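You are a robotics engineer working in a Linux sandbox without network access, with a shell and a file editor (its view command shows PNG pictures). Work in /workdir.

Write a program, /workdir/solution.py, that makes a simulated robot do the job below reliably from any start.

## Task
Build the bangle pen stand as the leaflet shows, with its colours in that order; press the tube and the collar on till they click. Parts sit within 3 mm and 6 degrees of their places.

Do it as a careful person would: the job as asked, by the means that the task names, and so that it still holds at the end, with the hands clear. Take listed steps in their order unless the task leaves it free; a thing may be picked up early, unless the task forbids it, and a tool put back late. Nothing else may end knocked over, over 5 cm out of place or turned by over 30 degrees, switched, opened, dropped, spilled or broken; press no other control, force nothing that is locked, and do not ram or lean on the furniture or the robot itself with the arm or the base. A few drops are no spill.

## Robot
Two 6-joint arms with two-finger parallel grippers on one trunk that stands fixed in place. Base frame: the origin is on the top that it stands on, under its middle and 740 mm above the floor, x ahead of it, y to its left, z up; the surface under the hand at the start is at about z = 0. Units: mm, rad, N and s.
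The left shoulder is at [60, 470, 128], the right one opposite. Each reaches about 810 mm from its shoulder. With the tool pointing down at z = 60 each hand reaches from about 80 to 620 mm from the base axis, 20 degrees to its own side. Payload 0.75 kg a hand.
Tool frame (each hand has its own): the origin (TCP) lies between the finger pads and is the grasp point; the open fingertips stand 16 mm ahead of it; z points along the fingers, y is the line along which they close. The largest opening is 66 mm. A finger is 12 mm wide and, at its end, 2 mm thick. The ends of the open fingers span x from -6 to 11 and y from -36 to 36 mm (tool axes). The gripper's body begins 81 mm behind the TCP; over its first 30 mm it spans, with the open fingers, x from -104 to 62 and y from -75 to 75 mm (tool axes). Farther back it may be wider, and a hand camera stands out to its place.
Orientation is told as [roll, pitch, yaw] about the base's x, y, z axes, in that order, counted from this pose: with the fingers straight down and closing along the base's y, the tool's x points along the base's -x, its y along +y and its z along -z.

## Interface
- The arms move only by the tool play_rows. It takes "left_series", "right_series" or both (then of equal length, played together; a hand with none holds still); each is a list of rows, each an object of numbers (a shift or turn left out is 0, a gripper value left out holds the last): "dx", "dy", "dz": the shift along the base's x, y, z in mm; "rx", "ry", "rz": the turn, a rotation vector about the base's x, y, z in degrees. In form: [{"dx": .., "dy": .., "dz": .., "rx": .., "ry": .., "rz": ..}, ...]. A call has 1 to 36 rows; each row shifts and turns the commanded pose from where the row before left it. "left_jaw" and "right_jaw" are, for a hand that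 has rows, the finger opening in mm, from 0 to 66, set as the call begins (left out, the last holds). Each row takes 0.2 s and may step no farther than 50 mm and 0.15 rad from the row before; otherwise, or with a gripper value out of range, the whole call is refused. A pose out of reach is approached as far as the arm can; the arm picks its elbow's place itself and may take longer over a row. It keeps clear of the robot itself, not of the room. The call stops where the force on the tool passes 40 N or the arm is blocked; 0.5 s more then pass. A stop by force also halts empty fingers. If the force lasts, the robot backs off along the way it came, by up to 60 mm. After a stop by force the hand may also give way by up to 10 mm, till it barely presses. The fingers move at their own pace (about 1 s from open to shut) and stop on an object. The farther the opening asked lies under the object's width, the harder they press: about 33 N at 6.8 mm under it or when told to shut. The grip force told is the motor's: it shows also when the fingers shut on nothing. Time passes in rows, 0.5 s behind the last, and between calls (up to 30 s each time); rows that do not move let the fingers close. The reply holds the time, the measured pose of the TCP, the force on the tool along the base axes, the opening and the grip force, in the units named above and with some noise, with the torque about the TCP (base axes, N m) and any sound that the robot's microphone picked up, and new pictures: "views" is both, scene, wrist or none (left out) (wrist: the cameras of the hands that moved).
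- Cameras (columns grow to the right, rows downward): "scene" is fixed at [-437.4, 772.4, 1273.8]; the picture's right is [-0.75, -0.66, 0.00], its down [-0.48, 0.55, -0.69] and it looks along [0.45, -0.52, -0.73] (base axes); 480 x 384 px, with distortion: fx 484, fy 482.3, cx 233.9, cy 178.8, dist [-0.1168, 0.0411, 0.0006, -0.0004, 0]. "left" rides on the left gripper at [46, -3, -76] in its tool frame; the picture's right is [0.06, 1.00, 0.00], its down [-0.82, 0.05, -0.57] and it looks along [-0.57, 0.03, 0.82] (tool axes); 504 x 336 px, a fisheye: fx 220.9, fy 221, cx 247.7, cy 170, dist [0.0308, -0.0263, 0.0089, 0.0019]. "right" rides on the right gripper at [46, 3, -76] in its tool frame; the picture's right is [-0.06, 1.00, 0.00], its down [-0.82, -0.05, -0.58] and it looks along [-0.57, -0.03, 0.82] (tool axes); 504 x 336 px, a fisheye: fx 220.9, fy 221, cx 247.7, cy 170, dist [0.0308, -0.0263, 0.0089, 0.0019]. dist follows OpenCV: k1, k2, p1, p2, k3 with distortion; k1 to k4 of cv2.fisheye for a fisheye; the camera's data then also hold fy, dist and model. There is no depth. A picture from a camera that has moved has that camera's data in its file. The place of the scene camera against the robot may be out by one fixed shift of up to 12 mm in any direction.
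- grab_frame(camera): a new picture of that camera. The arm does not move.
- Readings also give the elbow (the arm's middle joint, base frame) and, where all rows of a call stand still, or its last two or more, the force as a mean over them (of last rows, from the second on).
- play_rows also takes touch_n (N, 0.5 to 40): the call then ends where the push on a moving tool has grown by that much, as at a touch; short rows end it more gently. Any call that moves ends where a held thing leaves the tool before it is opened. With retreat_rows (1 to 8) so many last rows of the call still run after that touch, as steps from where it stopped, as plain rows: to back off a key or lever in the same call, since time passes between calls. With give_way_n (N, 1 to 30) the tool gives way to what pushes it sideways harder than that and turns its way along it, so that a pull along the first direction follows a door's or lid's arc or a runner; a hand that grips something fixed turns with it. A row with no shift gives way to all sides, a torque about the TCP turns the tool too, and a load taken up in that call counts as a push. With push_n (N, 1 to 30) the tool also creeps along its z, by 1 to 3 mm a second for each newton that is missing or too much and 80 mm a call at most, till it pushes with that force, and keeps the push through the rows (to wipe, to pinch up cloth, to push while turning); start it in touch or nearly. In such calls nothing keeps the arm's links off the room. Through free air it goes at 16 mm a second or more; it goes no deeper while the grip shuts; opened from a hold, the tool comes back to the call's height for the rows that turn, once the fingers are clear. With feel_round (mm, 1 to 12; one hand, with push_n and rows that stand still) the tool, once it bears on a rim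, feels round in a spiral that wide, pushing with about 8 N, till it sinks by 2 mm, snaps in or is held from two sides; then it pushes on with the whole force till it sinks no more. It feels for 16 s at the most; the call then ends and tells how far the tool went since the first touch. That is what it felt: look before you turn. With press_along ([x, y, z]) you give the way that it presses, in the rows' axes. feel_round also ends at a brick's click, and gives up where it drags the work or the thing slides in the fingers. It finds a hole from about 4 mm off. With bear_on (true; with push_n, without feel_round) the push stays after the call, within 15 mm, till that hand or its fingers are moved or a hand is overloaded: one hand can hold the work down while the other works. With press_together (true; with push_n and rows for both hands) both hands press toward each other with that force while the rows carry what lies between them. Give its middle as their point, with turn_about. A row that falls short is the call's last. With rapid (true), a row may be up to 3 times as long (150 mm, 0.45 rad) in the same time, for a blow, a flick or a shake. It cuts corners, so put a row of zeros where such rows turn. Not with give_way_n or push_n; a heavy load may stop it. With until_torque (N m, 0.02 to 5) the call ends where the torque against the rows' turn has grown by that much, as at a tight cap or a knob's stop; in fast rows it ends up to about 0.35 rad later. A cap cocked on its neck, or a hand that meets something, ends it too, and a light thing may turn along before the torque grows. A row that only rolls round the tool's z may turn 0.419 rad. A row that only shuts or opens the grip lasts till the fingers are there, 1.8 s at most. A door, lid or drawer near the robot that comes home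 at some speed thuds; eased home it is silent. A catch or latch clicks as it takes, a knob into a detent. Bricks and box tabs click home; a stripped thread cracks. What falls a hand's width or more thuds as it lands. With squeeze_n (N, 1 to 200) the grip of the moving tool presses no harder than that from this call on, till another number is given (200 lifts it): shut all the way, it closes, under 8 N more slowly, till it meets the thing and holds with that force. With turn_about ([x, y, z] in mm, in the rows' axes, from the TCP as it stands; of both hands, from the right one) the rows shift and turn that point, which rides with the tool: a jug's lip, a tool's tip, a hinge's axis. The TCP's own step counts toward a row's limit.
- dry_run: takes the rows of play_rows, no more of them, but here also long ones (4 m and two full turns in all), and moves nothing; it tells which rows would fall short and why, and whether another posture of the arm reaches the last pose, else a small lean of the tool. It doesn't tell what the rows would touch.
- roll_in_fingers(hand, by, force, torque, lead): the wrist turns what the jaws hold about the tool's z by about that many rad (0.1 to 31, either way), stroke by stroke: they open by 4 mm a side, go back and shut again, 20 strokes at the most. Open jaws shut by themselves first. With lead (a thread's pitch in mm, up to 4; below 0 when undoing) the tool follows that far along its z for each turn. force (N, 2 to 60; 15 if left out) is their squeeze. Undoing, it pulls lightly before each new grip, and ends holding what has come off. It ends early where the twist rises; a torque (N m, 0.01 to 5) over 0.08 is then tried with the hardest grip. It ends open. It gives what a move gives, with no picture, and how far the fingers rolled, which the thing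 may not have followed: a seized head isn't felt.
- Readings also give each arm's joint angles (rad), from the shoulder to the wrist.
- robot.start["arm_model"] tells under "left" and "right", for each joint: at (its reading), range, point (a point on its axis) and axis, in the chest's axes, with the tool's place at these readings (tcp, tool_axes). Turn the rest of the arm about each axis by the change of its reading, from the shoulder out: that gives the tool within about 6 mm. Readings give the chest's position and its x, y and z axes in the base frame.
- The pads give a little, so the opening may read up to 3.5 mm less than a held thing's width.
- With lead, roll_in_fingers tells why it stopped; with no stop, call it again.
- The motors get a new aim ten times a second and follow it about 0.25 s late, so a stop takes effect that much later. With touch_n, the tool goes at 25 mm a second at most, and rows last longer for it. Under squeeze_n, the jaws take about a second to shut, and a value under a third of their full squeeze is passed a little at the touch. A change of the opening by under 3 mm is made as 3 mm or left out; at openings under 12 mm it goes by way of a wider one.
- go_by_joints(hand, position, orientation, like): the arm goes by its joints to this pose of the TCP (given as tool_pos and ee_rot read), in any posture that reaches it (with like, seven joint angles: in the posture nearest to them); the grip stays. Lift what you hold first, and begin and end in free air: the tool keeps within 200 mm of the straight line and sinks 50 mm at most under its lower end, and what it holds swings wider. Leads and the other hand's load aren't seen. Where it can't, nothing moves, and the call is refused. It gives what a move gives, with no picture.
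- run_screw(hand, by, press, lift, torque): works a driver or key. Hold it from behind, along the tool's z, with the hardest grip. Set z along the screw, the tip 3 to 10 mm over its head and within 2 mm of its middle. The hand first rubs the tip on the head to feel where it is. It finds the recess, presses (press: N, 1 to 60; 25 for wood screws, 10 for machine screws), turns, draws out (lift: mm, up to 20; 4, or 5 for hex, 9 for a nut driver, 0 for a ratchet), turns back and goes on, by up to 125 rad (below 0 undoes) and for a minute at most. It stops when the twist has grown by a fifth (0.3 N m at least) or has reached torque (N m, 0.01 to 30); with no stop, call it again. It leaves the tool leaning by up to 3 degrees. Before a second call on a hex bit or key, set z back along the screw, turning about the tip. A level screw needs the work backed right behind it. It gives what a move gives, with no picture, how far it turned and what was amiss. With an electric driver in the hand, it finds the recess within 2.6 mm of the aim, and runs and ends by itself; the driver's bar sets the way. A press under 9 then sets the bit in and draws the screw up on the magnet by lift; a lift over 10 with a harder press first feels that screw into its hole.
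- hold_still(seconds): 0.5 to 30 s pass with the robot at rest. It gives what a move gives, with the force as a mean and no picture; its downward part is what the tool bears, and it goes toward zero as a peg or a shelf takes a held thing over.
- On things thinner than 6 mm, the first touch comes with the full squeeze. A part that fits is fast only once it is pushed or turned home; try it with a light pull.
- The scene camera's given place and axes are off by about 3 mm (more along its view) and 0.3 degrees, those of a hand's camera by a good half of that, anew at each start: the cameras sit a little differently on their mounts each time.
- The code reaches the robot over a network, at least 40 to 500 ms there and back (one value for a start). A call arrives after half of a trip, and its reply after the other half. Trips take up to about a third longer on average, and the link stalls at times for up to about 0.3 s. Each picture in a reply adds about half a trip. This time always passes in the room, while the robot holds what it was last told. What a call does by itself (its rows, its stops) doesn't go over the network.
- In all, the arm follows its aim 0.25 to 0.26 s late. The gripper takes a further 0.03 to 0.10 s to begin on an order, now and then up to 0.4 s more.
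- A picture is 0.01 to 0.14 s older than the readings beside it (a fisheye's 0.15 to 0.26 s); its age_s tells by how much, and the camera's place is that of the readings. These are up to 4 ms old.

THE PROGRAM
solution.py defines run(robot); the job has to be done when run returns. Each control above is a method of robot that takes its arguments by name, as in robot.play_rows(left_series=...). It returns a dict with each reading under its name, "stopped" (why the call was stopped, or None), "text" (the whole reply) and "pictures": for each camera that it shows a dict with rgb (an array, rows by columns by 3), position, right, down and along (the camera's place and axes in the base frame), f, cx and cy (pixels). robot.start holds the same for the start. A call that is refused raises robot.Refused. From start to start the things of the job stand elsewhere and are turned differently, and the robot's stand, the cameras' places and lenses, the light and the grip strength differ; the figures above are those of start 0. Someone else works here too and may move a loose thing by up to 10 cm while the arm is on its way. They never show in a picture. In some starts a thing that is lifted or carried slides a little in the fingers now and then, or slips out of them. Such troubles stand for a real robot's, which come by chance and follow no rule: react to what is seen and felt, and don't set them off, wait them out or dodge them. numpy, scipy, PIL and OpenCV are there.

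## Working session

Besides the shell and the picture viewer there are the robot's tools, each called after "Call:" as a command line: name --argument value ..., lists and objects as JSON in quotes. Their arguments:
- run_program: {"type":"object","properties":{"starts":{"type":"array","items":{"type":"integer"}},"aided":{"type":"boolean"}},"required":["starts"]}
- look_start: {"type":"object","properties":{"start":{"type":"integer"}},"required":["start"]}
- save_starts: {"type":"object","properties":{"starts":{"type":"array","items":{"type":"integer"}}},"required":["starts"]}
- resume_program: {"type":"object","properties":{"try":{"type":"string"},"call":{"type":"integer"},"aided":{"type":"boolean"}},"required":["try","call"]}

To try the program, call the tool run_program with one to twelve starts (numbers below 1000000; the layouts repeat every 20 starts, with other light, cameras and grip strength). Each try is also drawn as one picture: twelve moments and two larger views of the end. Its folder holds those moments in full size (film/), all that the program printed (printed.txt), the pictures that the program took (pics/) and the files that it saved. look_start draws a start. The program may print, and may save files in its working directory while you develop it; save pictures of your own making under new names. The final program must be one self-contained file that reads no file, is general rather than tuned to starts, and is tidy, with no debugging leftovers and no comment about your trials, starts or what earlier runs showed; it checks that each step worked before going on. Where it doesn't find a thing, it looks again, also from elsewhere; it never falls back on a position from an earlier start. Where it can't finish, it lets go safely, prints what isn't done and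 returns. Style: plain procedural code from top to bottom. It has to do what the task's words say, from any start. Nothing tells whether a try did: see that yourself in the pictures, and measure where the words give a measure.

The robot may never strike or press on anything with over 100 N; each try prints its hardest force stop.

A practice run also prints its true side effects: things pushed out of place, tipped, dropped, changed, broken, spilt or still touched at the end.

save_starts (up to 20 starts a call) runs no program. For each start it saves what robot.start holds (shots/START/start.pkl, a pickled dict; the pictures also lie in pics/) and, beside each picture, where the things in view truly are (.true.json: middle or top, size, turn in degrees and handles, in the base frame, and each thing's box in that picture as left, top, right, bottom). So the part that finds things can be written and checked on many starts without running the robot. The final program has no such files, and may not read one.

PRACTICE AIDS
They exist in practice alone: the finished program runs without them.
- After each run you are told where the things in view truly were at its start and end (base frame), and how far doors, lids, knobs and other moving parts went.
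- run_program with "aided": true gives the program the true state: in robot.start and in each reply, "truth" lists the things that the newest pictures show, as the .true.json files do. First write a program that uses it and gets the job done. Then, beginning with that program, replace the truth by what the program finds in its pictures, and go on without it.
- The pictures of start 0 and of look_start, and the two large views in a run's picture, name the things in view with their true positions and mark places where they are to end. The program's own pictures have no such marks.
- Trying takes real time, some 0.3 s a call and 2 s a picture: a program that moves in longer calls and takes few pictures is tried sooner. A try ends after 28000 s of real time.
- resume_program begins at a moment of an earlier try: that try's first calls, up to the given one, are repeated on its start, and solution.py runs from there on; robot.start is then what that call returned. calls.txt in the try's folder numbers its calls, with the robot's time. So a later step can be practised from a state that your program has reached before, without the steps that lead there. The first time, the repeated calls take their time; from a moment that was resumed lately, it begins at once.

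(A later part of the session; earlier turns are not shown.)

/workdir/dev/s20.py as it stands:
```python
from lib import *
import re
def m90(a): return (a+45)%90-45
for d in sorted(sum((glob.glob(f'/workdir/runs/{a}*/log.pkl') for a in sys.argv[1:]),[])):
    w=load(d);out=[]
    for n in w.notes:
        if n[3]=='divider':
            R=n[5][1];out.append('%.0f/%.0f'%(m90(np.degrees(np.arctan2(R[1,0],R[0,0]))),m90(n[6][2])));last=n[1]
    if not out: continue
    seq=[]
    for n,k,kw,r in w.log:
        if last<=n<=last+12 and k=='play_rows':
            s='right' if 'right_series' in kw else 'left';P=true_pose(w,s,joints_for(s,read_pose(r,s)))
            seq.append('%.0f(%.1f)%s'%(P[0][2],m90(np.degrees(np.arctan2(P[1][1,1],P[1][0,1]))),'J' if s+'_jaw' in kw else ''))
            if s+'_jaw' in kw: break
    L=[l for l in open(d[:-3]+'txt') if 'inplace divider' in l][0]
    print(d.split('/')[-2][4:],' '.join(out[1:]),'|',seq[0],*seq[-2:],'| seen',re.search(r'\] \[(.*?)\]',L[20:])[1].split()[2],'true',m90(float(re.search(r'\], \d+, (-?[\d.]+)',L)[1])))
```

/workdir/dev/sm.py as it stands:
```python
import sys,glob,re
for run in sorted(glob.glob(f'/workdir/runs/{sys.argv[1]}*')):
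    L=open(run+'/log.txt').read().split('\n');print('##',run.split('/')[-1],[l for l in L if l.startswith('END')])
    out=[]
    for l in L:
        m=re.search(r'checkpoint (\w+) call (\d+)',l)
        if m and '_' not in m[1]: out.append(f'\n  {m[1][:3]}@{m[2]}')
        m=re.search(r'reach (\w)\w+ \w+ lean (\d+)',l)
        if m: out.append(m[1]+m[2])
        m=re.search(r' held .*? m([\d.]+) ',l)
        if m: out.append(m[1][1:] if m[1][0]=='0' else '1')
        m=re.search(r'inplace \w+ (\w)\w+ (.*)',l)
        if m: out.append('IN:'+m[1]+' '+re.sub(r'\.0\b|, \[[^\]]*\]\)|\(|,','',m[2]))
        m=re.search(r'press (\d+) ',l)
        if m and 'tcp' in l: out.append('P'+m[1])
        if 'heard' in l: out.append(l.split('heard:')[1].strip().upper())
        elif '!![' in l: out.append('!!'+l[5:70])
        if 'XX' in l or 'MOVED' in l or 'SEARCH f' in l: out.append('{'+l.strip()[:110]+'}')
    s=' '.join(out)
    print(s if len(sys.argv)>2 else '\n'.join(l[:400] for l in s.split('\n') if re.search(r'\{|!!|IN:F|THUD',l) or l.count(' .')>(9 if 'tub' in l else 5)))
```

Call:
run_program --starts '[160,161,162,163,164,165]' --aided true

```text
start 160: the program ran to its end; ended at 650 s after 364 calls; force stops 0; side effects: none; picture: runs/033_start160/film.png
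truly, at the start (base frame, mm): red silk bangle middle [323.0, 157.0, 20.0], turned -19.0 degrees; yellow silk bangle middle [174.0, -173.0, 14.0], turned -24.0 degrees; green silk bangle middle [438.0, -20.0, 20.0], turned 14.0 degrees; blue silk bangle middle [177.0, 63.0, 14.0], turned 64.0 degrees; pink silk bangle middle [280.0, -223.0, 20.0], turned -168.0 degrees; card divider middle [433.0, 65.0, 58.0], turned -107.0 degrees; card tube middle [424.0, 165.0, 37.0], turned 155.0 degrees; pearl collar middle [447.0, -120.0, 18.0], turned 36.0 degrees; round foot middle [303.0, 40.0, 25.0], turned -90.0 degrees; cream work board middle [343.0, 40.0, 10.0], turned -90.0 degrees; purple silk bangle middle [413.0, 240.0, 20.0], turned -90.0 degrees; pen stand leaflet middle [621.0, 23.0, 133.0], turned -86.0 degrees
truly, at the end (base frame, mm): red silk bangle middle [303.0, 40.0, 36.0], turned -19.0 degrees; yellow silk bangle middle [304.0, 40.0, 51.0], turned -59.0 degrees; green silk bangle middle [304.0, 40.0, 66.0], turned 24.0 degrees; blue silk bangle middle [304.0, 40.0, 81.0], turned 94.0 degrees; pink silk bangle middle [304.0, 40.0, 96.0], turned -148.0 degrees; card divider middle [304.0, 40.0, 84.0], turned 178.0 degrees; card tube middle [303.0, 40.0, 70.0], turned 148.0 degrees; pearl collar middle [303.0, 40.0, 110.0], turned 64.0 degrees; purple silk bangle middle [413.0, 240.0, 20.0], turned -90.0 degrees; round foot middle [303.0, 40.0, 25.0], turned -91.0 degrees; cream work board middle [343.0, 40.0, 10.0], turned -90.0 degrees
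The pen stand is built.
END calls 364 t 650.4 built 9 MB 299 cpu 49

start 161: the program ran to its end; ended at 619 s after 344 calls; force stops 0; side effects: none; picture: runs/033_start161/film.png
truly, at the start (base frame, mm): red silk bangle middle [203.0, 260.0, 20.0], turned -90.0 degrees; yellow silk bangle middle [71.0, -105.0, 8.0], turned -178.0 degrees; green silk bangle middle [307.0, -31.0, 20.0], turned -178.0 degrees; blue silk bangle middle [93.0, 134.0, 16.0], turned 162.0 degrees; pink silk bangle middle [99.0, -222.0, 16.0], turned -87.0 degrees; card divider middle [245.0, 156.0, 58.0], turned -101.0 degrees; card tube middle [356.0, 111.0, 37.0], turned 91.0 degrees; pearl collar middle [345.0, -175.0, 18.0], turned -105.0 degrees; purple silk bangle middle [313.0, 240.0, 20.0], turned -90.0 degrees; pen stand leaflet middle [529.0, 30.0, 133.0], turned -92.0 degrees; cream work board middle [243.0, 40.0, 10.0], turned -90.0 degrees; round foot middle [203.0, 40.0, 25.0], turned -90.0 degrees
truly, at the end (base frame, mm): red silk bangle middle [202.0, 42.0, 36.0], turned -121.0 degrees; yellow silk bangle middle [203.0, 41.0, 51.0], turned -82.0 degrees; green silk bangle middle [203.0, 41.0, 66.0], turned -157.0 degrees; blue silk bangle middle [202.0, 41.0, 81.0], turned 172.0 degrees; pink silk bangle middle [203.0, 41.0, 96.0], turned 155.0 degrees; card divider middle [202.0, 41.0, 84.0], turned -89.0 degrees; card tube middle [203.0, 41.0, 70.0], turned 81.0 degrees; pearl collar middle [203.0, 41.0, 110.0], turned -70.0 degrees; purple silk bangle middle [313.0, 240.0, 20.0], turned -90.0 degrees; round foot middle [203.0, 41.0, 25.0], turned -90.0 degrees; cream work board middle [243.0, 40.0, 10.0], turned -90.0 degrees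; pen stand leaflet middle [529.0, 30.0, 133.0], turned -92.0 degrees; bangle rest middle [158.0, 720.0, 8.0], turned -90.0 degrees
The pen stand is built.
END calls 344 t 619.1 built 9 MB 301 cpu 42

start 162: the program ran to its end; ended at 671 s after 344 calls; force stops 0; side effects: none; picture: runs/033_start162/film.png
truly, at the start (base frame, mm): red silk bangle middle [303.0, 260.0, 20.0], turned -90.0 degrees; yellow silk bangle middle [174.0, -63.0, 8.0], turned -102.0 degrees; green silk bangle middle [333.0, -53.0, 20.0], turned -89.0 degrees; blue silk bangle middle [184.0, 223.0, 15.0], turned -54.0 degrees; pink silk bangle middle [223.0, -250.0, 15.0], turned -45.0 degrees; card divider middle [408.0, 10.0, 58.0], turned -97.0 degrees; card tube middle [460.0, 120.0, 37.0], turned -162.0 degrees; pearl collar middle [330.0, -155.0, 18.0], turned 13.0 degrees; round foot middle [303.0, 40.0, 25.0], turned -90.0 degrees; purple silk bangle middle [413.0, 240.0, 20.0], turned -90.0 degrees; cream work board middle [343.0, 40.0, 10.0], turned -90.0 degrees; pen stand leaflet middle [614.0, 3.0, 133.0], turned -89.0 degrees
truly, at the end (base frame, mm): red silk bangle middle [305.0, 39.0, 36.0], turned -113.0 degrees; yellow silk bangle middle [304.0, 38.0, 51.0], turned -132.0 degrees; green silk bangle middle [303.0, 38.0, 66.0], turned -100.0 degrees; blue silk bangle middle [304.0, 38.0, 81.0], turned -25.0 degrees; pink silk bangle middle [304.0, 38.0, 96.0], turned 110.0 degrees; card divider middle [304.0, 39.0, 84.0], turned -92.0 degrees; card tube middle [304.0, 39.0, 70.0], turned 153.0 degrees; pearl collar middle [304.0, 39.0, 110.0], turned 24.0 degrees; purple silk bangle middle [413.0, 240.0, 20.0], turned -90.0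 degrees; round foot middle [304.0, 39.0, 25.0], turned -90.0 degrees; cream work board middle [343.0, 40.0, 10.0], turned -90.0 degrees; thin bangle middle [258.0, 720.0, 18.0], turned -90.0 degrees; bangle rest middle [258.0, 720.0, 8.0], turned -90.0 degrees
The pen stand is built.
END calls 344 t 671.3 built 9 MB 300 cpu 47

start 163: the program ran to its end; ended at 632 s after 354 calls; force stops 0; side effects: none; picture: runs/033_start163/film.png
truly, at the start (base frame, mm): red silk bangle middle [303.0, 160.0, 20.0], turned -90.0 degrees; yellow silk bangle middle [170.0, -228.0, 8.0], turned 139.0 degrees; green silk bangle middle [353.0, -205.0, 20.0], turned -90.0 degrees; blue silk bangle middle [218.0, 84.0, 20.0], turned 16.0 degrees; pink silk bangle middle [175.0, -28.0, 14.0], turned -40.0 degrees; card tube middle [373.0, 37.0, 37.0], turned 170.0 degrees; pearl collar middle [463.0, -237.0, 18.0], turned 116.0 degrees; purple silk bangle middle [413.0, 140.0, 20.0], turned -90.0 degrees; round foot middle [303.0, -60.0, 25.0], turned -90.0 degrees; cream work board middle [343.0, -60.0, 10.0], turned -90.0 degrees; pen stand leaflet middle [620.0, -163.0, 133.0], turned -92.0 degrees
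truly, at the end (base frame, mm): red silk bangle middle [304.0, -59.0, 36.0], turned -99.0 degrees; yellow silk bangle middle [304.0, -58.0, 51.0], turned 160.0 degrees; green silk bangle middle [304.0, -58.0, 66.0], turned -69.0 degrees; blue silk bangle middle [304.0, -59.0, 81.0], turned 6.0 degrees; pink silk bangle middle [304.0, -58.0, 96.0], turned -69.0 degrees; card divider middle [304.0, -58.0, 84.0], turned -90.0 degrees; card tube middle [304.0, -59.0, 70.0], turned 57.0 degrees; pearl collar middle [304.0, -59.0, 110.0], turned 146.0 degrees; purple silk bangle middle [413.0, 140.0, 20.0], turned -90.0 degrees; round foot middle [304.0, -59.0, 25.0], turned -90.0 degrees; cream work board middle [343.0, -60.0, 10.0], turned -90.0 degrees; pen stand leaflet middle [620.0, -163.0, 133.0], turned -92.0 degrees
The pen stand is built.
END calls 354 t 631.9 built 9 MB 300 cpu 44

start 164: the program ran to its end; ended at 733 s after 358 calls; force stops 0; side effects: none; picture: runs/033_start164/film.png
truly, at the start (base frame, mm): red silk bangle middle [313.0, 126.0, 20.0], turned 4.0 degrees; yellow silk bangle middle [90.0, 80.0, 16.0], turned 171.0 degrees; green silk bangle middle [277.0, -62.0, 20.0], turned -154.0 degrees; blue silk bangle middle [116.0, -81.0, 20.0], turned 24.0 degrees; pink silk bangle middle [123.0, -244.0, 16.0], turned -70.0 degrees; card divider middle [376.0, -86.0, 58.0], turned 179.0 degrees; card tube middle [214.0, 182.0, 37.0], turned -118.0 degrees; pearl collar middle [232.0, -183.0, 18.0], turned -164.0 degrees; purple silk bangle middle [313.0, 240.0, 20.0], turned -90.0 degrees; pen stand leaflet middle [523.0, 21.0, 133.0], turned -87.0 degrees; cream work board middle [243.0, 40.0, 10.0], turned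 -90.0 degrees; round foot middle [203.0, 40.0, 25.0], turned -90.0 degrees
truly, at the end (base frame, mm): red silk bangle middle [203.0, 41.0, 36.0], turned -12.0 degrees; yellow silk bangle middle [203.0, 41.0, 51.0], turned 82.0 degrees; green silk bangle middle [203.0, 42.0, 66.0], turned -93.0 degrees; blue silk bangle middle [203.0, 41.0, 81.0], turned 26.0 degrees; pink silk bangle middle [204.0, 40.0, 96.0], turned 20.0 degrees; card divider middle [203.0, 41.0, 84.0], turned -179.0 degrees; card tube middle [203.0, 41.0, 70.0], turned 86.0 degrees; pearl collar middle [203.0, 41.0, 110.0], turned -145.0 degrees; purple silk bangle middle [313.0, 240.0, 20.0], turned -90.0 degrees; round foot middle [203.0, 41.0, 25.0], turned -90.0 degrees; cream work board middle [243.0, 40.0, 10.0], turned -90.0 degrees; pen stand leaflet middle [523.0, 21.0, 133.0], turned -87.0 degrees
The pen stand is built.
END calls 358 t 732.8 built 9 MB 301 cpu 45

start 165: the program ran to its end; ended at 648 s after 335 calls; force stops 0; side effects: none; picture: runs/033_start165/film.png
truly, at the start (base frame, mm): red silk bangle middle [252.0, 158.0, 20.0], turned -15.0 degrees; yellow silk bangle middle [131.0, -29.0, 14.0], turned 29.0 degrees; green silk bangle middle [275.0, -136.0, 20.0], turned -109.0 degrees; blue silk bangle middle [154.0, 136.0, 20.0], turned 10.0 degrees; pink silk bangle middle [125.0, -172.0, 14.0], turned -100.0 degrees; card divider middle [430.0, 161.0, 58.0], turned 177.0 degrees; card tube middle [414.0, -12.0, 37.0], turned -160.0 degrees; pearl collar middle [403.0, -179.0, 18.0], turned 35.0 degrees; purple silk bangle middle [363.0, 190.0, 20.0], turned -90.0 degrees; round foot middle [253.0, -10.0, 25.0], turned -90.0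 degrees; cream work board middle [293.0, -10.0, 10.0], turned -90.0 degrees; pen stand leaflet middle [573.0, -105.0, 133.0], turned -89.0 degrees
truly, at the end (base frame, mm): red silk bangle middle [254.0, -10.0, 36.0], turned -25.0 degrees; yellow silk bangle middle [254.0, -10.0, 51.0], turned 54.0 degrees; green silk bangle middle [253.0, -11.0, 66.0], turned -98.0 degrees; blue silk bangle middle [253.0, -10.0, 81.0], turned 12.0 degrees; pink silk bangle middle [253.0, -10.0, 96.0], turned -129.0 degrees; card divider middle [254.0, -11.0, 84.0], turned 91.0 degrees; card tube middle [253.0, -11.0, 70.0], turned -59.0 degrees; pearl collar middle [253.0, -11.0, 110.0], turned 56.0 degrees; purple silk bangle middle [363.0, 190.0, 20.0], turned -90.0 degrees; thin bangle middle [306.0, 670.0, 18.0], turned -90.0 degrees; bangle rest middle [208.0, 670.0, 8.0], turned -90.0 degrees; pen stand leaflet middle [573.0, -105.0, 133.0], turned -89.0 degrees; round foot middle [253.0, -11.0, 25.0], turned -89.0 degrees; cream work board middle [293.0, -10.0, 10.0], turned -90.0 degrees
The pen stand is built.
END calls 335 t 648.3 built 9 MB 300 cpu 47
```

```bash
cd /workdir; python3 dev/sm.py 033; python3 dev/s20.py 033; cat src/p*.py dev/dbg.py | cmp - solution.py && echo same
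```

```text
## 033_start160 ['END calls 364 t 650.4 built 9 MB 299 cpu 49']

## 033_start161 ['END calls 344 t 619.1 built 9 MB 301 cpu 42']

## 033_start162 ['END calls 344 t 671.3 built 9 MB 300 cpu 47']
  pin@218 r7 .74 .87 .80 .53 IN:F 0.23 [303 40 96] 0 113 [303 40 25] 0 -90 IN:T 0.99 [303 40 96] 0 113 [303 40 25] 0 -90 
## 033_start163 ['END calls 354 t 631.9 built 9 MB 300 cpu 44']
  col@288 r0 r28 {SEARCH found 298 [ 405.3 -267.    18.8] ax[ 0.  -0.  57.3] ([396.0, -268.0, 18.0], 0, 118.0, [12.0, 23.0])} r0 .91 .88 .87 .70 IN:T [  0.9  -0.  112.1] [-0.3 -0.1  0. ] m0.74 v0.99 [304 -59 111] 0 146 [304 -59 25] 0 -90 P8 P16 SNAP P24
## 033_start164 ['END calls 358 t 732.8 built 9 MB 301 cpu 45']

## 033_start165 ['END calls 335 t 648.3 built 9 MB 300 cpu 47']

start160 -2/-2 -0/0 -1/-1 | 192(1.5) 131(1.6) 131(1.7)J | seen -1.1 true -2.0
start161 -0/0 -0/0 0/0 | 197(0.2) 131(0.2) 131(0.1)J | seen 5. true 1.0
start162 -1/-1 -1/-1 -1/-1 | 191(-0.6) 129(-0.1) 129(0.3)J | seen 1.8 true -1.0
start163 0/1 0/1 0/1 | 193(0.8) 130(0.6) 131(0.8) | seen -1.7 true 0.0
start164 0/1 0/1 1/1 | 195(1.9) 131(1.8) 131(1.8)J | seen -3.3 true 1.0
start165 0/0 0/0 -0/0 | 195(1.3) 131(1.4) 131(1.4) | seen 3.7 true 1.0
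same
```

View /workdir/runs/033_start162/film.png

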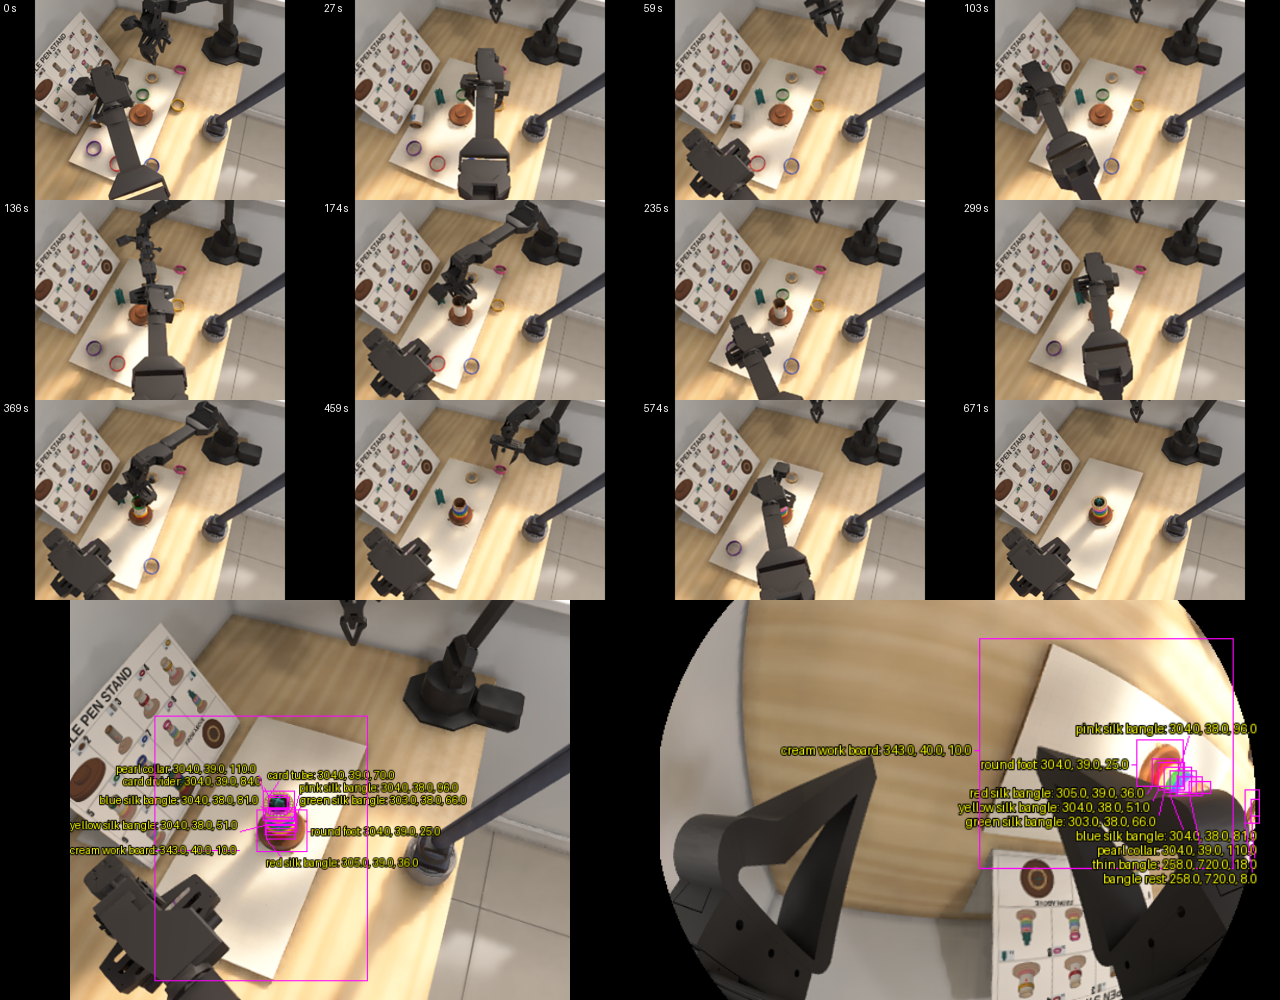

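```bash
cd /workdir; ls runs/033_start162/*check_pink*; cat dev/sheet.py; python3 dev/sheet.py 033_start162 check_pink check_red
```

```text
runs/033_start162/v251_check_pink.jpg
runs/033_start162/v254_check_pink.jpg
import cv2,glob,sys,numpy as np
run=glob.glob(f'/workdir/runs/{sys.argv[1]}*')[0]
fs=sorted(glob.glob(run+'/v[0-9]*.jpg'))
sel=[f for f in fs if any(a in f.split('/')[-1] for a in sys.argv[2:])][-12:] if len(sys.argv)>2 else fs[-12:]
ims=[]
for f in sel:
    im=cv2.imread(f)[90:,210:-210].copy();cv2.putText(im,f.split('/')[-1],(5,20),0,.7,(0,255,255),2);ims.append(im)
c=min(len(ims),3 if len(ims)<=6 else 4)
while len(ims)%c: ims.append(ims[0]*0)
im=np.vstack([np.hstack(ims[k:k+c]) for k in range(0,len(ims),c)])
if im.shape[1]>1900: im=cv2.resize(im,None,fx=1900/im.shape[1],fy=1900/im.shape[1],interpolation=cv2.INTER_AREA)
cv2.imwrite('/workdir/m.png',im)
```

View /workdir/m.png

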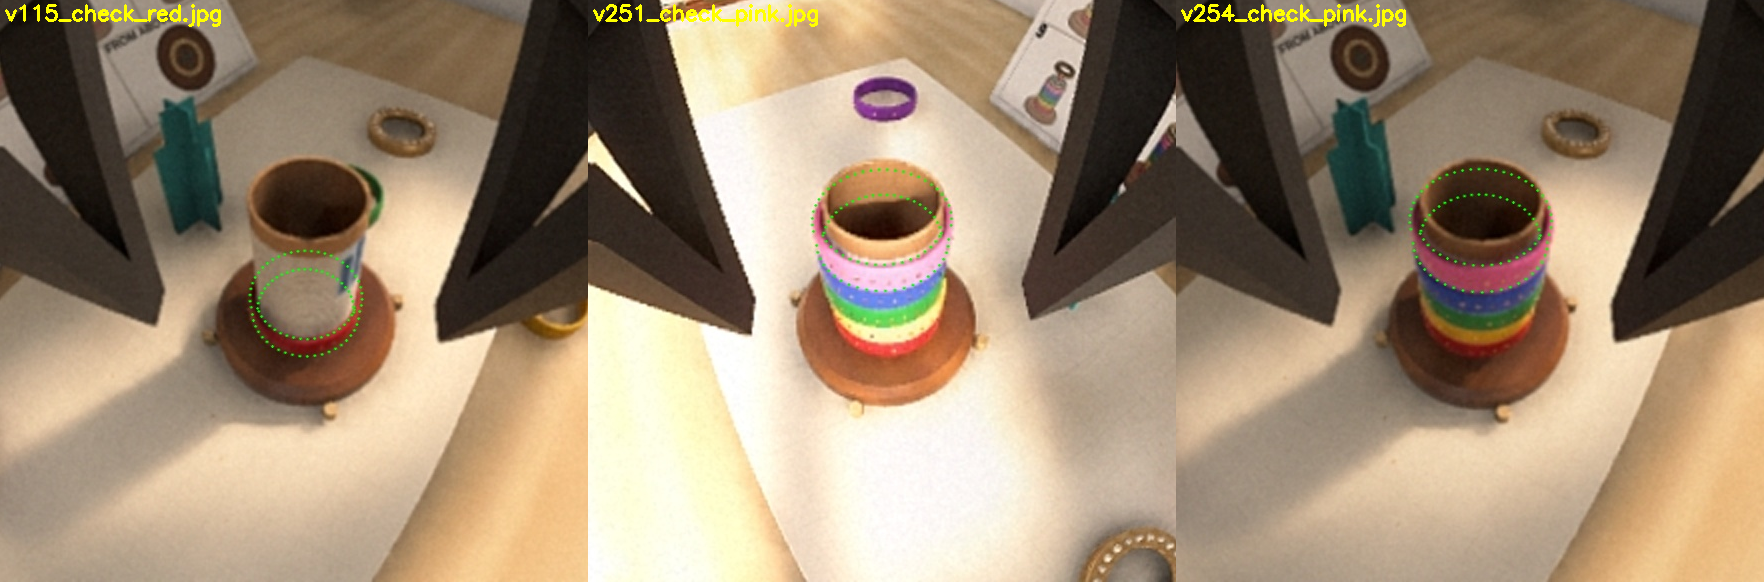

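```bash
cd /workdir; ls start0/pics pics | head -30; cat src/p*.py > solution.py; python3 -c "import ast;ast.parse(open('solution.py').read())"; wc solution.py; grep -n -i "truth\|open(\|pickle\|print(" solution.py
```

```text
pics:

start0/pics:
000_left.json
000_left.png
000_right.json
000_right.png
000_scene.json
000_scene.png
 1595 10204 75168 solution.py
1506:                print(f'{name}: {trouble}')
1544:        print(f'{name}: {trouble}')
1577:        print(f'The hands stay where they are: {trouble}.')
1592:        print('The pen stand is built.')
1594:        print(f'Stopped: {trouble}. Not done: {", ".join(todo)}.')
```

View /workdir/start0/pics/000_scene.png

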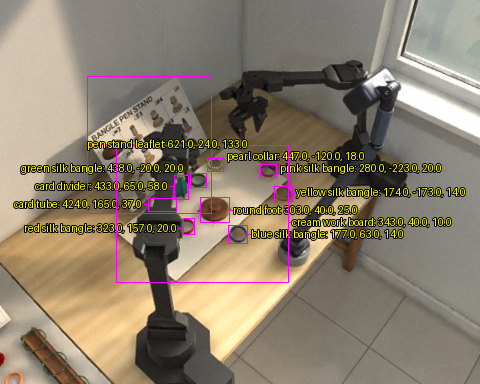

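Call:
run_program --starts '[206,207,208,209,210,211]'

```text
start 206: the program ran to its end; ended at 689 s after 358 calls; force stops 0; side effects: none; picture: runs/034_start206/film.png
truly, at the start (base frame, mm): red silk bangle middle [423.0, 139.0, 20.0], turned 129.0 degrees; yellow silk bangle middle [231.0, 161.0, 20.0], turned -13.0 degrees; green silk bangle middle [353.0, -105.0, 20.0], turned -90.0 degrees; blue silk bangle middle [173.0, -151.0, 13.0], turned -25.0 degrees; pink silk bangle middle [194.0, 26.0, 17.0], turned -38.0 degrees; card divider middle [447.0, -68.0, 58.0], turned 87.0 degrees; card tube middle [468.0, 30.0, 37.0], turned 150.0 degrees; pearl collar middle [461.0, -154.0, 18.0], turned 104.0 degrees; round foot middle [303.0, 40.0, 25.0], turned -90.0 degrees; purple silk bangle middle [413.0, 240.0, 20.0], turned -90.0 degrees; cream work board middle [343.0, 40.0, 10.0], turned -90.0 degrees; pen stand leaflet middle [630.0, 43.0, 133.0], turned -89.0 degrees
truly, at the end (base frame, mm): red silk bangle middle [305.0, 41.0, 36.0], turned 112.0 degrees; yellow silk bangle middle [304.0, 42.0, 51.0], turned -8.0 degrees; green silk bangle middle [303.0, 41.0, 66.0], turned -80.0 degrees; blue silk bangle middle [305.0, 42.0, 81.0], turned -56.0 degrees; pink silk bangle middle [305.0, 40.0, 96.0], turned -8.0 degrees; card divider middle [304.0, 42.0, 84.0], turned 89.0 degrees; card tube middle [304.0, 41.0, 70.0], turned -170.0 degrees; pearl collar middle [304.0, 41.0, 110.0], turned 124.0 degrees; purple silk bangle middle [413.0, 240.0, 20.0], turned -90.0 degrees; round foot middle [304.0, 41.0, 25.0], turned -89.0 degrees; cream work board middle [343.0, 40.0, 10.0], turned -90.0 degrees; bangle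 rest middle [258.0, 720.0, 8.0], turned -90.0 degrees
The pen stand is built.

start 207: the program ran to its end; ended at 706 s after 352 calls; force stops 0; side effects: none; picture: runs/034_start207/film.png
truly, at the start (base frame, mm): red silk bangle middle [323.0, 149.0, 20.0], turned -14.0 degrees; yellow silk bangle middle [230.0, -181.0, 20.0], turned -172.0 degrees; green silk bangle middle [467.0, -191.0, 20.0], turned -74.0 degrees; blue silk bangle middle [208.0, 63.0, 20.0], turned -132.0 degrees; pink silk bangle middle [211.0, -295.0, 20.0], turned -28.0 degrees; card divider middle [403.0, -94.0, 58.0], turned 2.0 degrees; card tube middle [420.0, 7.0, 37.0], turned -172.0 degrees; pearl collar middle [456.0, -284.0, 18.0], turned 97.0 degrees; round foot middle [303.0, -60.0, 25.0], turned -90.0 degrees; cream work board middle [343.0, -60.0, 10.0], turned -90.0 degrees; purple silk bangle middle [413.0, 140.0, 20.0], turned -90.0 degrees; pen stand leaflet middle [614.0, -142.0, 133.0], turned -90.0 degrees
truly, at the end (base frame, mm): red silk bangle middle [302.0, -60.0, 36.0], turned -34.0 degrees; yellow silk bangle middle [302.0, -60.0, 51.0], turned 166.0 degrees; green silk bangle middle [303.0, -60.0, 66.0], turned -176.0 degrees; blue silk bangle middle [302.0, -59.0, 81.0], turned -142.0 degrees; pink silk bangle middle [303.0, -59.0, 96.0], turned -17.0 degrees; card divider middle [303.0, -59.0, 84.0], turned 1.0 degrees; card tube middle [303.0, -59.0, 70.0], turned -59.0 degrees; pearl collar middle [303.0, -59.0, 110.0], turned 26.0 degrees; purple silk bangle middle [413.0, 140.0, 20.0], turned -90.0 degrees; round foot middle [303.0, -59.0, 25.0], turned -89.0 degrees; cream work board middle [343.0, -60.0, 10.0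], turned -90.0 degrees; pen stand leaflet middle [614.0, -142.0, 133.0], turned -90.0 degrees
The pen stand is built.

start 208: the program ran to its end; ended at 699 s after 380 calls; force stops 0; side effects: none; picture: runs/034_start208/film.png
truly, at the start (base frame, mm): red silk bangle middle [285.0, 227.0, 20.0], turned -171.0 degrees; yellow silk bangle middle [117.0, -67.0, 8.0], turned -80.0 degrees; green silk bangle middle [288.0, -69.0, 20.0], turned -6.0 degrees; blue silk bangle middle [136.0, 24.0, 15.0], turned -116.0 degrees; pink silk bangle middle [153.0, -232.0, 15.0], turned -178.0 degrees; card divider middle [373.0, 53.0, 58.0], turned -145.0 degrees; card tube middle [327.0, 137.0, 37.0], turned 141.0 degrees; pearl collar middle [268.0, -173.0, 18.0], turned 144.0 degrees; purple silk bangle middle [363.0, 240.0, 20.0], turned -90.0 degrees; round foot middle [253.0, 40.0, 25.0], turned -90.0 degrees; cream work board middle [293.0, 40.0, 10.0], turned -90.0 degrees; pen stand leaflet middle [564.0, 67.0, 133.0], turned -92.0 degrees
truly, at the end (base frame, mm): red silk bangle middle [252.0, 42.0, 36.0], turned 158.0 degrees; yellow silk bangle middle [253.0, 41.0, 51.0], turned -110.0 degrees; green silk bangle middle [254.0, 41.0, 66.0], turned 3.0 degrees; blue silk bangle middle [253.0, 41.0, 81.0], turned -167.0 degrees; pink silk bangle middle [254.0, 41.0, 96.0], turned 27.0 degrees; card divider middle [253.0, 41.0, 84.0], turned -178.0 degrees; card tube middle [253.0, 41.0, 70.0], turned -130.0 degrees; pearl collar middle [253.0, 41.0, 110.0], turned 148.0 degrees; purple silk bangle middle [363.0, 240.0, 20.0], turned -90.0 degrees; round foot middle [253.0, 41.0, 25.0], turned -90.0 degrees; cream work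 board middle [293.0, 40.0, 10.0], turned -90.0 degrees; pen stand leaflet middle [564.0, 67.0, 133.0], turned -92.0 degrees; thin bangle middle [306.0, 720.0, 18.0], turned -90.0 degrees; thin bangle middle [208.0, 720.0, 18.0], turned -90.0 degrees; bangle rest middle [208.0, 720.0, 8.0], turned -90.0 degrees
The pen stand is built.

start 209: the program ran to its end; ended at 721 s after 404 calls; force stops 0; side effects: none; picture: runs/034_start209/film.png
truly, at the start (base frame, mm): red silk bangle middle [260.0, 226.0, 20.0], turned 93.0 degrees; yellow silk bangle middle [140.0, -23.0, 16.0], turned -118.0 degrees; green silk bangle middle [250.0, -70.0, 20.0], turned 105.0 degrees; blue silk bangle middle [164.0, 304.0, 17.0], turned 123.0 degrees; pink silk bangle middle [208.0, -246.0, 18.0], turned 39.0 degrees; card divider middle [279.0, 135.0, 58.0], turned 103.0 degrees; card tube middle [388.0, 113.0, 37.0], turned 166.0 degrees; pearl collar middle [404.0, -10.0, 18.0], turned 178.0 degrees; round foot middle [253.0, 40.0, 25.0], turned -90.0 degrees; purple silk bangle middle [363.0, 240.0, 20.0], turned -90.0 degrees; cream work board middle [293.0, 40.0, 10.0], turned -90.0 degrees; pen stand leaflet middle [572.0, 81.0, 133.0], turned -88.0 degrees
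truly, at the end (base frame, mm): red silk bangle middle [252.0, 41.0, 36.0], turned 65.0 degrees; yellow silk bangle middle [251.0, 41.0, 51.0], turned -127.0 degrees; green silk bangle middle [252.0, 41.0, 66.0], turned 127.0 degrees; blue silk bangle middle [253.0, 40.0, 81.0], turned 122.0 degrees; pink silk bangle middle [253.0, 41.0, 96.0], turned 24.0 degrees; card divider middle [253.0, 41.0, 84.0], turned 90.0 degrees; card tube middle [253.0, 41.0, 70.0], turned 74.0 degrees; pearl collar middle [253.0, 41.0, 110.0], turned -163.0 degrees; purple silk bangle middle [363.0, 240.0, 20.0], turned -90.0 degrees; round foot middle [253.0, 41.0, 25.0], turned -88.0 degrees; cream work board middle [293.0, 40.0, 10.0], turned -90.0 degrees; pen stand leaflet middle [572.0, 81.0, 133.0], turned -88.0 degrees
The pen stand is built.

start 210: the program ran to its end; ended at 637 s after 366 calls; force stops 0; side effects: none; picture: runs/034_start210/film.png
truly, at the start (base frame, mm): red silk bangle middle [319.0, 163.0, 20.0], turned -153.0 degrees; yellow silk bangle middle [198.0, -253.0, 18.0], turned -119.0 degrees; green silk bangle middle [353.0, -205.0, 20.0], turned -90.0 degrees; blue silk bangle middle [187.0, 82.0, 15.0], turned 132.0 degrees; pink silk bangle middle [283.0, -280.0, 20.0], turned -90.0 degrees; card divider middle [400.0, -106.0, 58.0], turned 62.0 degrees; card tube middle [388.0, 61.0, 37.0], turned -157.0 degrees; pearl collar middle [432.0, -219.0, 18.0], turned 169.0 degrees; purple silk bangle middle [413.0, 140.0, 20.0], turned -90.0 degrees; round foot middle [303.0, -60.0, 25.0], turned -90.0 degrees; cream work board middle [343.0, -60.0, 10.0], turned -90.0 degrees; pen stand leaflet middle [616.0, -85.0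, 133.0], turned -91.0 degrees
truly, at the end (base frame, mm): red silk bangle middle [302.0, -61.0, 36.0], turned -172.0 degrees; yellow silk bangle middle [303.0, -60.0, 51.0], turned -155.0 degrees; green silk bangle middle [302.0, -59.0, 66.0], turned -50.0 degrees; blue silk bangle middle [302.0, -59.0, 81.0], turned 105.0 degrees; pink silk bangle middle [302.0, -59.0, 96.0], turned -70.0 degrees; card divider middle [302.0, -59.0, 84.0], turned 92.0 degrees; card tube middle [303.0, -60.0, 70.0], turned 64.0 degrees; pearl collar middle [303.0, -60.0, 110.0], turned -162.0 degrees; purple silk bangle middle [413.0, 140.0, 20.0], turned -90.0 degrees; thin bangle middle [258.0, 620.0, 18.0], turned -90.0 degrees; thin bangle middle [356.0, 620.0, 18.0], turned -90.0 degrees; bangle rest middle [258.0, 620.0, 8.0], turned -90.0 degrees; thin bangle middle [160.0, 620.0, 18.0], turned -90.0 degrees; round foot middle [303.0, -60.0, 25.0], turned -90.0 degrees; cream work board middle [343.0, -60.0, 10.0], turned -90.0 degrees; hanging ring middle [308.0, 725.0, 4.0], turned -90.0 degrees
The pen stand is built.

start 211: the program ran to its end; ended at 681 s after 351 calls; force stops 0; side effects: none; picture: runs/034_start211/film.png
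truly, at the start (base frame, mm): red silk bangle middle [331.0, 153.0, 20.0], turned 94.0 degrees; yellow silk bangle middle [174.0, -202.0, 14.0], turned 160.0 degrees; green silk bangle middle [353.0, -155.0, 20.0], turned -90.0 degrees; blue silk bangle middle [196.0, 183.0, 17.0], turned 36.0 degrees; pink silk bangle middle [268.0, -189.0, 20.0], turned -77.0 degrees; card divider middle [418.0, -24.0, 58.0], turned -33.0 degrees; card tube middle [471.0, 60.0, 37.0], turned -24.0 degrees; pearl collar middle [439.0, -195.0, 18.0], turned -73.0 degrees; round foot middle [303.0, -10.0, 25.0], turned -90.0 degrees; cream work board middle [343.0, -10.0, 10.0], turned -90.0 degrees; purple silk bangle middle [413.0, 190.0, 20.0], turned -90.0 degrees; pen stand leaflet middle [622.0, -26.0, 133.0], turned -89.0 degrees
truly, at the end (base frame, mm): red silk bangle middle [304.0, -10.0, 36.0], turned 73.0 degrees; yellow silk bangle middle [305.0, -10.0, 51.0], turned 141.0 degrees; green silk bangle middle [304.0, -10.0, 66.0], turned -71.0 degrees; blue silk bangle middle [305.0, -10.0, 81.0], turned 102.0 degrees; pink silk bangle middle [304.0, -10.0, 96.0], turned -67.0 degrees; card divider middle [305.0, -9.0, 84.0], turned 0.0 degrees; card tube middle [304.0, -10.0, 70.0], turned 18.0 degrees; pearl collar middle [304.0, -10.0, 110.0], turned -43.0 degrees; purple silk bangle middle [413.0, 190.0, 20.0], turned -90.0 degrees; thin bangle middle [258.0, 670.0, 18.0], turned -90.0 degrees; thin bangle middle [356.0, 670.0, 18.0], turned -90.0 degrees; bangle rest middle [258.0, 670.0, 8.0], turned -90.0 degrees; thin bangle middle [160.0, 670.0, 18.0], turned -90.0 degrees; round foot middle [304.0, -10.0, 25.0], turned -90.0 degrees; cream work board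 middle [343.0, -10.0, 10.0], turned -90.0 degrees
The pen stand is built.
```

Call:
run_program --starts '[212,213,214,215,216,217]'

```text
start 212: the program ran to its end; ended at 625 s after 348 calls; force stops 0; side effects: none; picture: runs/035_start212/film.png
truly, at the start (base frame, mm): red silk bangle middle [303.0, 260.0, 20.0], turned -90.0 degrees; yellow silk bangle middle [169.0, 7.0, 8.0], turned -168.0 degrees; green silk bangle middle [317.0, -80.0, 20.0], turned -89.0 degrees; blue silk bangle middle [198.0, 121.0, 18.0], turned 100.0 degrees; pink silk bangle middle [191.0, -155.0, 16.0], turned 140.0 degrees; card divider middle [333.0, 151.0, 58.0], turned 125.0 degrees; card tube middle [468.0, 165.0, 37.0], turned -162.0 degrees; pearl collar middle [461.0, -123.0, 18.0], turned -19.0 degrees; purple silk bangle middle [413.0, 240.0, 20.0], turned -90.0 degrees; round foot middle [303.0, 40.0, 25.0], turned -90.0 degrees; cream work board middle [343.0, 40.0, 10.0], turned -90.0 degrees; pen stand leaflet middle [623.0, 68.0, 133.0], turned -93.0 degrees
truly, at the end (base frame, mm): red silk bangle middle [303.0, 40.0, 36.0], turned -109.0 degrees; yellow silk bangle middle [304.0, 41.0, 51.0], turned -179.0 degrees; green silk bangle middle [303.0, 40.0, 66.0], turned -88.0 degrees; blue silk bangle middle [304.0, 41.0, 81.0], turned 139.0 degrees; pink silk bangle middle [304.0, 40.0, 96.0], turned 112.0 degrees; card divider middle [303.0, 41.0, 84.0], turned 90.0 degrees; card tube middle [303.0, 40.0, 70.0], turned 16.0 degrees; pearl collar middle [303.0, 40.0, 110.0], turned 12.0 degrees; purple silk bangle middle [413.0, 240.0, 20.0], turned -90.0 degrees; round foot middle [303.0, 40.0, 25.0], turned -90.0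 degrees; cream work board middle [343.0, 40.0, 10.0], turned -90.0 degrees; thin bangle middle [258.0, 720.0, 18.0], turned -90.0 degrees; thin bangle middle [356.0, 720.0, 18.0], turned -90.0 degrees; bangle rest middle [258.0, 720.0, 8.0], turned -90.0 degrees; thin bangle middle [160.0, 720.0, 18.0], turned -90.0 degrees
The pen stand is built.

start 213: the program crashed; ended at 0 s after 0 calls; force stops 0; side effects: none; picture: runs/035_start213/film.png
truly, at the start (base frame, mm): red silk bangle middle [303.0, 260.0, 20.0], turned -90.0 degrees; yellow silk bangle middle [225.0, -63.0, 20.0], turned -70.0 degrees; green silk bangle middle [348.0, -91.0, 20.0], turned 83.0 degrees; blue silk bangle middle [181.0, 139.0, 14.0], turned 12.0 degrees; pink silk bangle middle [165.0, 29.0, 8.0], turned 1.0 degrees; card divider middle [441.0, 147.0, 58.0], turned -74.0 degrees; card tube middle [392.0, 76.0, 37.0], turned -179.0 degrees; pearl collar middle [457.0, -129.0, 18.0], turned 135.0 degrees; purple silk bangle middle [413.0, 240.0, 20.0], turned -90.0 degrees; round foot middle [303.0, 40.0, 25.0], turned -90.0 degrees; cream work board middle [343.0, 40.0, 10.0], turned -90.0 degrees; pen stand leaflet middle [613.0, 40.0, 133.0], turned -90.0 degrees
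truly, at the end (base frame, mm): red silk bangle middle [303.0, 260.0, 20.0], turned -90.0 degrees; yellow silk bangle middle [225.0, -63.0, 20.0], turned -70.0 degrees; green silk bangle middle [348.0, -91.0, 20.0], turned 83.0 degrees; blue silk bangle middle [181.0, 139.0, 14.0], turned 12.0 degrees; pink silk bangle middle [165.0, 29.0, 8.0], turned 1.0 degrees; card divider middle [441.0, 147.0, 58.0], turned -74.0 degrees; card tube middle [392.0, 76.0, 37.0], turned -179.0 degrees; pearl collar middle [457.0, -129.0, 18.0], turned 135.0 degrees; purple silk bangle middle [413.0, 240.0, 20.0], turned -90.0 degrees; round foot middle [303.0, 40.0, 25.0], turned -90.0 degrees; cream work board middle [343.0, 40.0, 10.0], turned -90.0 degrees; pen stand leaflet middle [613.0, 40.0, 133.0], turned -90.0 degrees
Traceback (most recent call last):
  File "solution.py", line 1583, in run
    w = SimpleNamespace(robot=robot, reply=robot.start, arms={side: new_arm(side, robot.start) for side in SIDES},
                                                                    ~~~~~~~^^^^^^^^^^^^^^^^^^^
  File "solution.py", line 750, in new_arm
    return SimpleNamespace(q=q, command=forward(side, q - lag(q, 0)), offset=np.zeros(6), heading=np.zeros(6),
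                                                          ~~~^^^^^^
  File "solution.py", line 742, in lag
    reach = (rot(Y * q[1]) @ UPPER_ARM)[0] + FOREARM * np.sin(q[1] + q[2])
                     ~^^^
TypeError: 'NoneType' object is not subscriptable

start 214: the program ran to its end; ended at 702 s after 353 calls; force stops 0; side effects: none; picture: runs/035_start214/film.png
truly, at the start (base frame, mm): red silk bangle middle [303.0, 210.0, 20.0], turned -90.0 degrees; yellow silk bangle middle [170.0, 47.0, 8.0], turned -177.0 degrees; green silk bangle middle [334.0, -191.0, 20.0], turned 155.0 degrees; blue silk bangle middle [206.0, 177.0, 20.0], turned 112.0 degrees; pink silk bangle middle [225.0, -246.0, 20.0], turned 116.0 degrees; card divider middle [446.0, -139.0, 58.0], turned 24.0 degrees; card tube middle [416.0, -15.0, 37.0], turned 152.0 degrees; pearl collar middle [423.0, -230.0, 18.0], turned -90.0 degrees; round foot middle [303.0, -10.0, 25.0], turned -90.0 degrees; cream work board middle [343.0, -10.0, 10.0], turned -90.0 degrees; purple silk bangle middle [413.0, 190.0, 20.0], turned -90.0 degrees; pen stand leaflet middle [608.0, 5.0, 133.0], turned -87.0 degrees
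truly, at the end (base frame, mm): red silk bangle middle [304.0, -11.0, 36.0], turned 141.0 degrees; yellow silk bangle middle [303.0, -11.0, 51.0], turned -133.0 degrees; green silk bangle middle [304.0, -11.0, 66.0], turned 155.0 degrees; blue silk bangle middle [304.0, -11.0, 81.0], turned -140.0 degrees; pink silk bangle middle [304.0, -10.0, 96.0], turned 127.0 degrees; card divider middle [304.0, -10.0, 84.0], turned 90.0 degrees; card tube middle [303.0, -10.0, 70.0], turned 174.0 degrees; pearl collar middle [303.0, -10.0, 110.0], turned -59.0 degrees; purple silk bangle middle [413.0, 190.0, 20.0], turned -90.0 degrees; thin bangle middle [258.0, 670.0, 18.0], turned -90.0 degrees; thin bangle middle [356.0, 670.0, 18.0], turned -90.0 degrees; bangle rest middle [258.0, 670.0, 8.0], turned -90.0 degrees; thin bangle middle [160.0, 670.0, 18.0], turned -90.0 degrees; round foot middle [303.0, -10.0, 25.0], turned -88.0 degrees; cream work board middle [343.0, -10.0, 10.0], turned -90.0 degrees
The pen stand is built.

start 215: the program ran to its end; ended at 699 s after 389 calls; force stops 0; side effects: none; picture: runs/035_start215/film.png
truly, at the start (base frame, mm): red silk bangle middle [370.0, -47.0, 20.0], turned -109.0 degrees; yellow silk bangle middle [176.0, -180.0, 20.0], turned 149.0 degrees; green silk bangle middle [330.0, -168.0, 20.0], turned 49.0 degrees; blue silk bangle middle [144.0, 29.0, 17.0], turned 164.0 degrees; pink silk bangle middle [154.0, -333.0, 15.0], turned 14.0 degrees; card divider middle [431.0, -177.0, 58.0], turned 90.0 degrees; card tube middle [300.0, 64.0, 37.0], turned 151.0 degrees; pearl collar middle [383.0, -281.0, 18.0], turned -90.0 degrees; purple silk bangle middle [363.0, 140.0, 20.0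], turned -90.0 degrees; round foot middle [253.0, -60.0, 25.0], turned -90.0 degrees; cream work board middle [293.0, -60.0, 10.0], turned -90.0 degrees; pen stand leaflet middle [579.0, -54.0, 133.0], turned -88.0 degrees
truly, at the end (base frame, mm): red silk bangle middle [253.0, -60.0, 36.0], turned -98.0 degrees; yellow silk bangle middle [253.0, -61.0, 51.0], turned 180.0 degrees; green silk bangle middle [253.0, -59.0, 66.0], turned 79.0 degrees; blue silk bangle middle [253.0, -60.0, 81.0], turned 169.0 degrees; pink silk bangle middle [253.0, -60.0, 96.0], turned 91.0 degrees; card divider middle [253.0, -61.0, 84.0], turned -177.0 degrees; card tube middle [253.0, -60.0, 70.0], turned 52.0 degrees; pearl collar middle [253.0, -60.0, 110.0], turned -61.0 degrees; purple silk bangle middle [363.0, 140.0, 20.0], turned -90.0 degrees; round foot middle [253.0, -60.0, 25.0], turned -90.0 degrees; cream work board middle [293.0, -60.0, 10.0], turned -90.0 degrees; pen stand leaflet middle [579.0, -54.0, 133.0], turned -88.0 degrees
pink: the pink is not in the hand
pink: the pink is not in the hand
The pen stand is built.

start 216: the program ran to its end; ended at 629 s after 356 calls; force stops 0; side effects: none; picture: runs/035_start216/film.png
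truly, at the start (base frame, mm): red silk bangle middle [253.0, 210.0, 20.0], turned -90.0 degrees; yellow silk bangle middle [110.0, -51.0, 8.0], turned 93.0 degrees; green silk bangle middle [272.0, -155.0, 20.0], turned 1.0 degrees; blue silk bangle middle [155.0, 238.0, 20.0], turned 19.0 degrees; pink silk bangle middle [189.0, -212.0, 20.0], turned 71.0 degrees; card divider middle [351.0, -85.0, 58.0], turned -93.0 degrees; card tube middle [401.0, -3.0, 37.0], turned 176.0 degrees; pearl collar middle [411.0, -229.0, 18.0], turned 28.0 degrees; round foot middle [253.0, -10.0, 25.0], turned -90.0 degrees; cream work board middle [293.0, -10.0, 10.0], turned -90.0 degrees; purple silk bangle middle [363.0, 190.0, 20.0], turned -90.0 degrees; pen stand leaflet middle [576.0, -9.0, 133.0], turned -90.0 degrees
truly, at the end (base frame, mm): red silk bangle middle [252.0, -10.0, 36.0], turned -101.0 degrees; yellow silk bangle middle [252.0, -9.0, 51.0], turned 42.0 degrees; green silk bangle middle [252.0, -9.0, 66.0], turned -9.0 degrees; blue silk bangle middle [252.0, -9.0, 81.0], turned 20.0 degrees; pink silk bangle middle [253.0, -9.0, 96.0], turned 82.0 degrees; card divider middle [254.0, -10.0, 84.0], turned -89.0 degrees; card tube middle [253.0, -10.0, 70.0], turned -46.0 degrees; pearl collar middle [253.0, -10.0, 110.0], turned -43.0 degrees; purple silk bangle middle [363.0, 190.0, 20.0], turned -90.0 degrees; thin bangle middle [306.0, 670.0, 18.0], turned -90.0 degrees; thin bangle middle [208.0, 670.0, 18.0], turned -90.0 degrees; bangle rest middle [208.0, 670.0, 8.0], turned -90.0 degrees; round foot middle [253.0, -10.0, 25.0], turned -90.0 degrees; cream work board middle [293.0, -10.0, 10.0], turned -90.0 degrees; thin bangle middle [110.0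, 670.0, 18.0], turned -90.0 degrees
The pen stand is built.

start 217: the program ran to its end; ended at 734 s after 373 calls; force stops 0; side effects: none; picture: runs/035_start217/film.png
truly, at the start (base frame, mm): red silk bangle middle [316.0, 134.0, 20.0], turned 164.0 degrees; yellow silk bangle middle [206.0, 113.0, 20.0], turned -176.0 degrees; green silk bangle middle [342.0, -202.0, 20.0], turned -120.0 degrees; blue silk bangle middle [200.0, 222.0, 19.0], turned -116.0 degrees; pink silk bangle middle [191.0, -50.0, 16.0], turned -128.0 degrees; card divider middle [478.0, 115.0, 58.0], turned -91.0 degrees; card tube middle [434.0, 18.0, 37.0], turned 122.0 degrees; pearl collar middle [465.0, -194.0, 18.0], turned 162.0 degrees; purple silk bangle middle [413.0, 190.0, 20.0], turned -90.0 degrees; round foot middle [303.0, -10.0, 25.0], turned -90.0 degrees; cream work board middle [343.0, -10.0, 10.0], turned -90.0 degrees; pen stand leaflet middle [618.0, 6.0, 133.0], turned -91.0 degrees
truly, at the end (base frame, mm): red silk bangle middle [302.0, -11.0, 36.0], turned 72.0 degrees; yellow silk bangle middle [302.0, -10.0, 51.0], turned 79.0 degrees; green silk bangle middle [301.0, -10.0, 66.0], turned -104.0 degrees; blue silk bangle middle [301.0, -11.0, 81.0], turned 4.0 degrees; pink silk bangle middle [301.0, -10.0, 96.0], turned -160.0 degrees; card divider middle [302.0, -10.0, 84.0], turned -179.0 degrees; card tube middle [302.0, -10.0, 70.0], turned -40.0 degrees; pearl collar middle [302.0, -10.0, 110.0], turned 71.0 degrees; purple silk bangle middle [413.0, 190.0, 20.0], turned -90.0 degrees; thin bangle middle [258.0, 670.0, 18.0], turned -90.0 degrees; bangle rest middle [258.0, 670.0, 8.0], turned -90.0 degrees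; thin bangle middle [160.0, 670.0, 18.0], turned -90.0 degrees; round foot middle [302.0, -10.0, 25.0], turned -93.0 degrees; cream work board middle [343.0, -10.0, 10.0], turned -90.0 degrees
tube: the tube is not in the hand
tube: the tube is not in the hand
The pen stand is built.
```

Call:
save_starts --starts '[213]'

```text
shots/213: start.pkl, pics/000_scene.true.json, pics/000_right.true.json, pics/000_left.true.json
```

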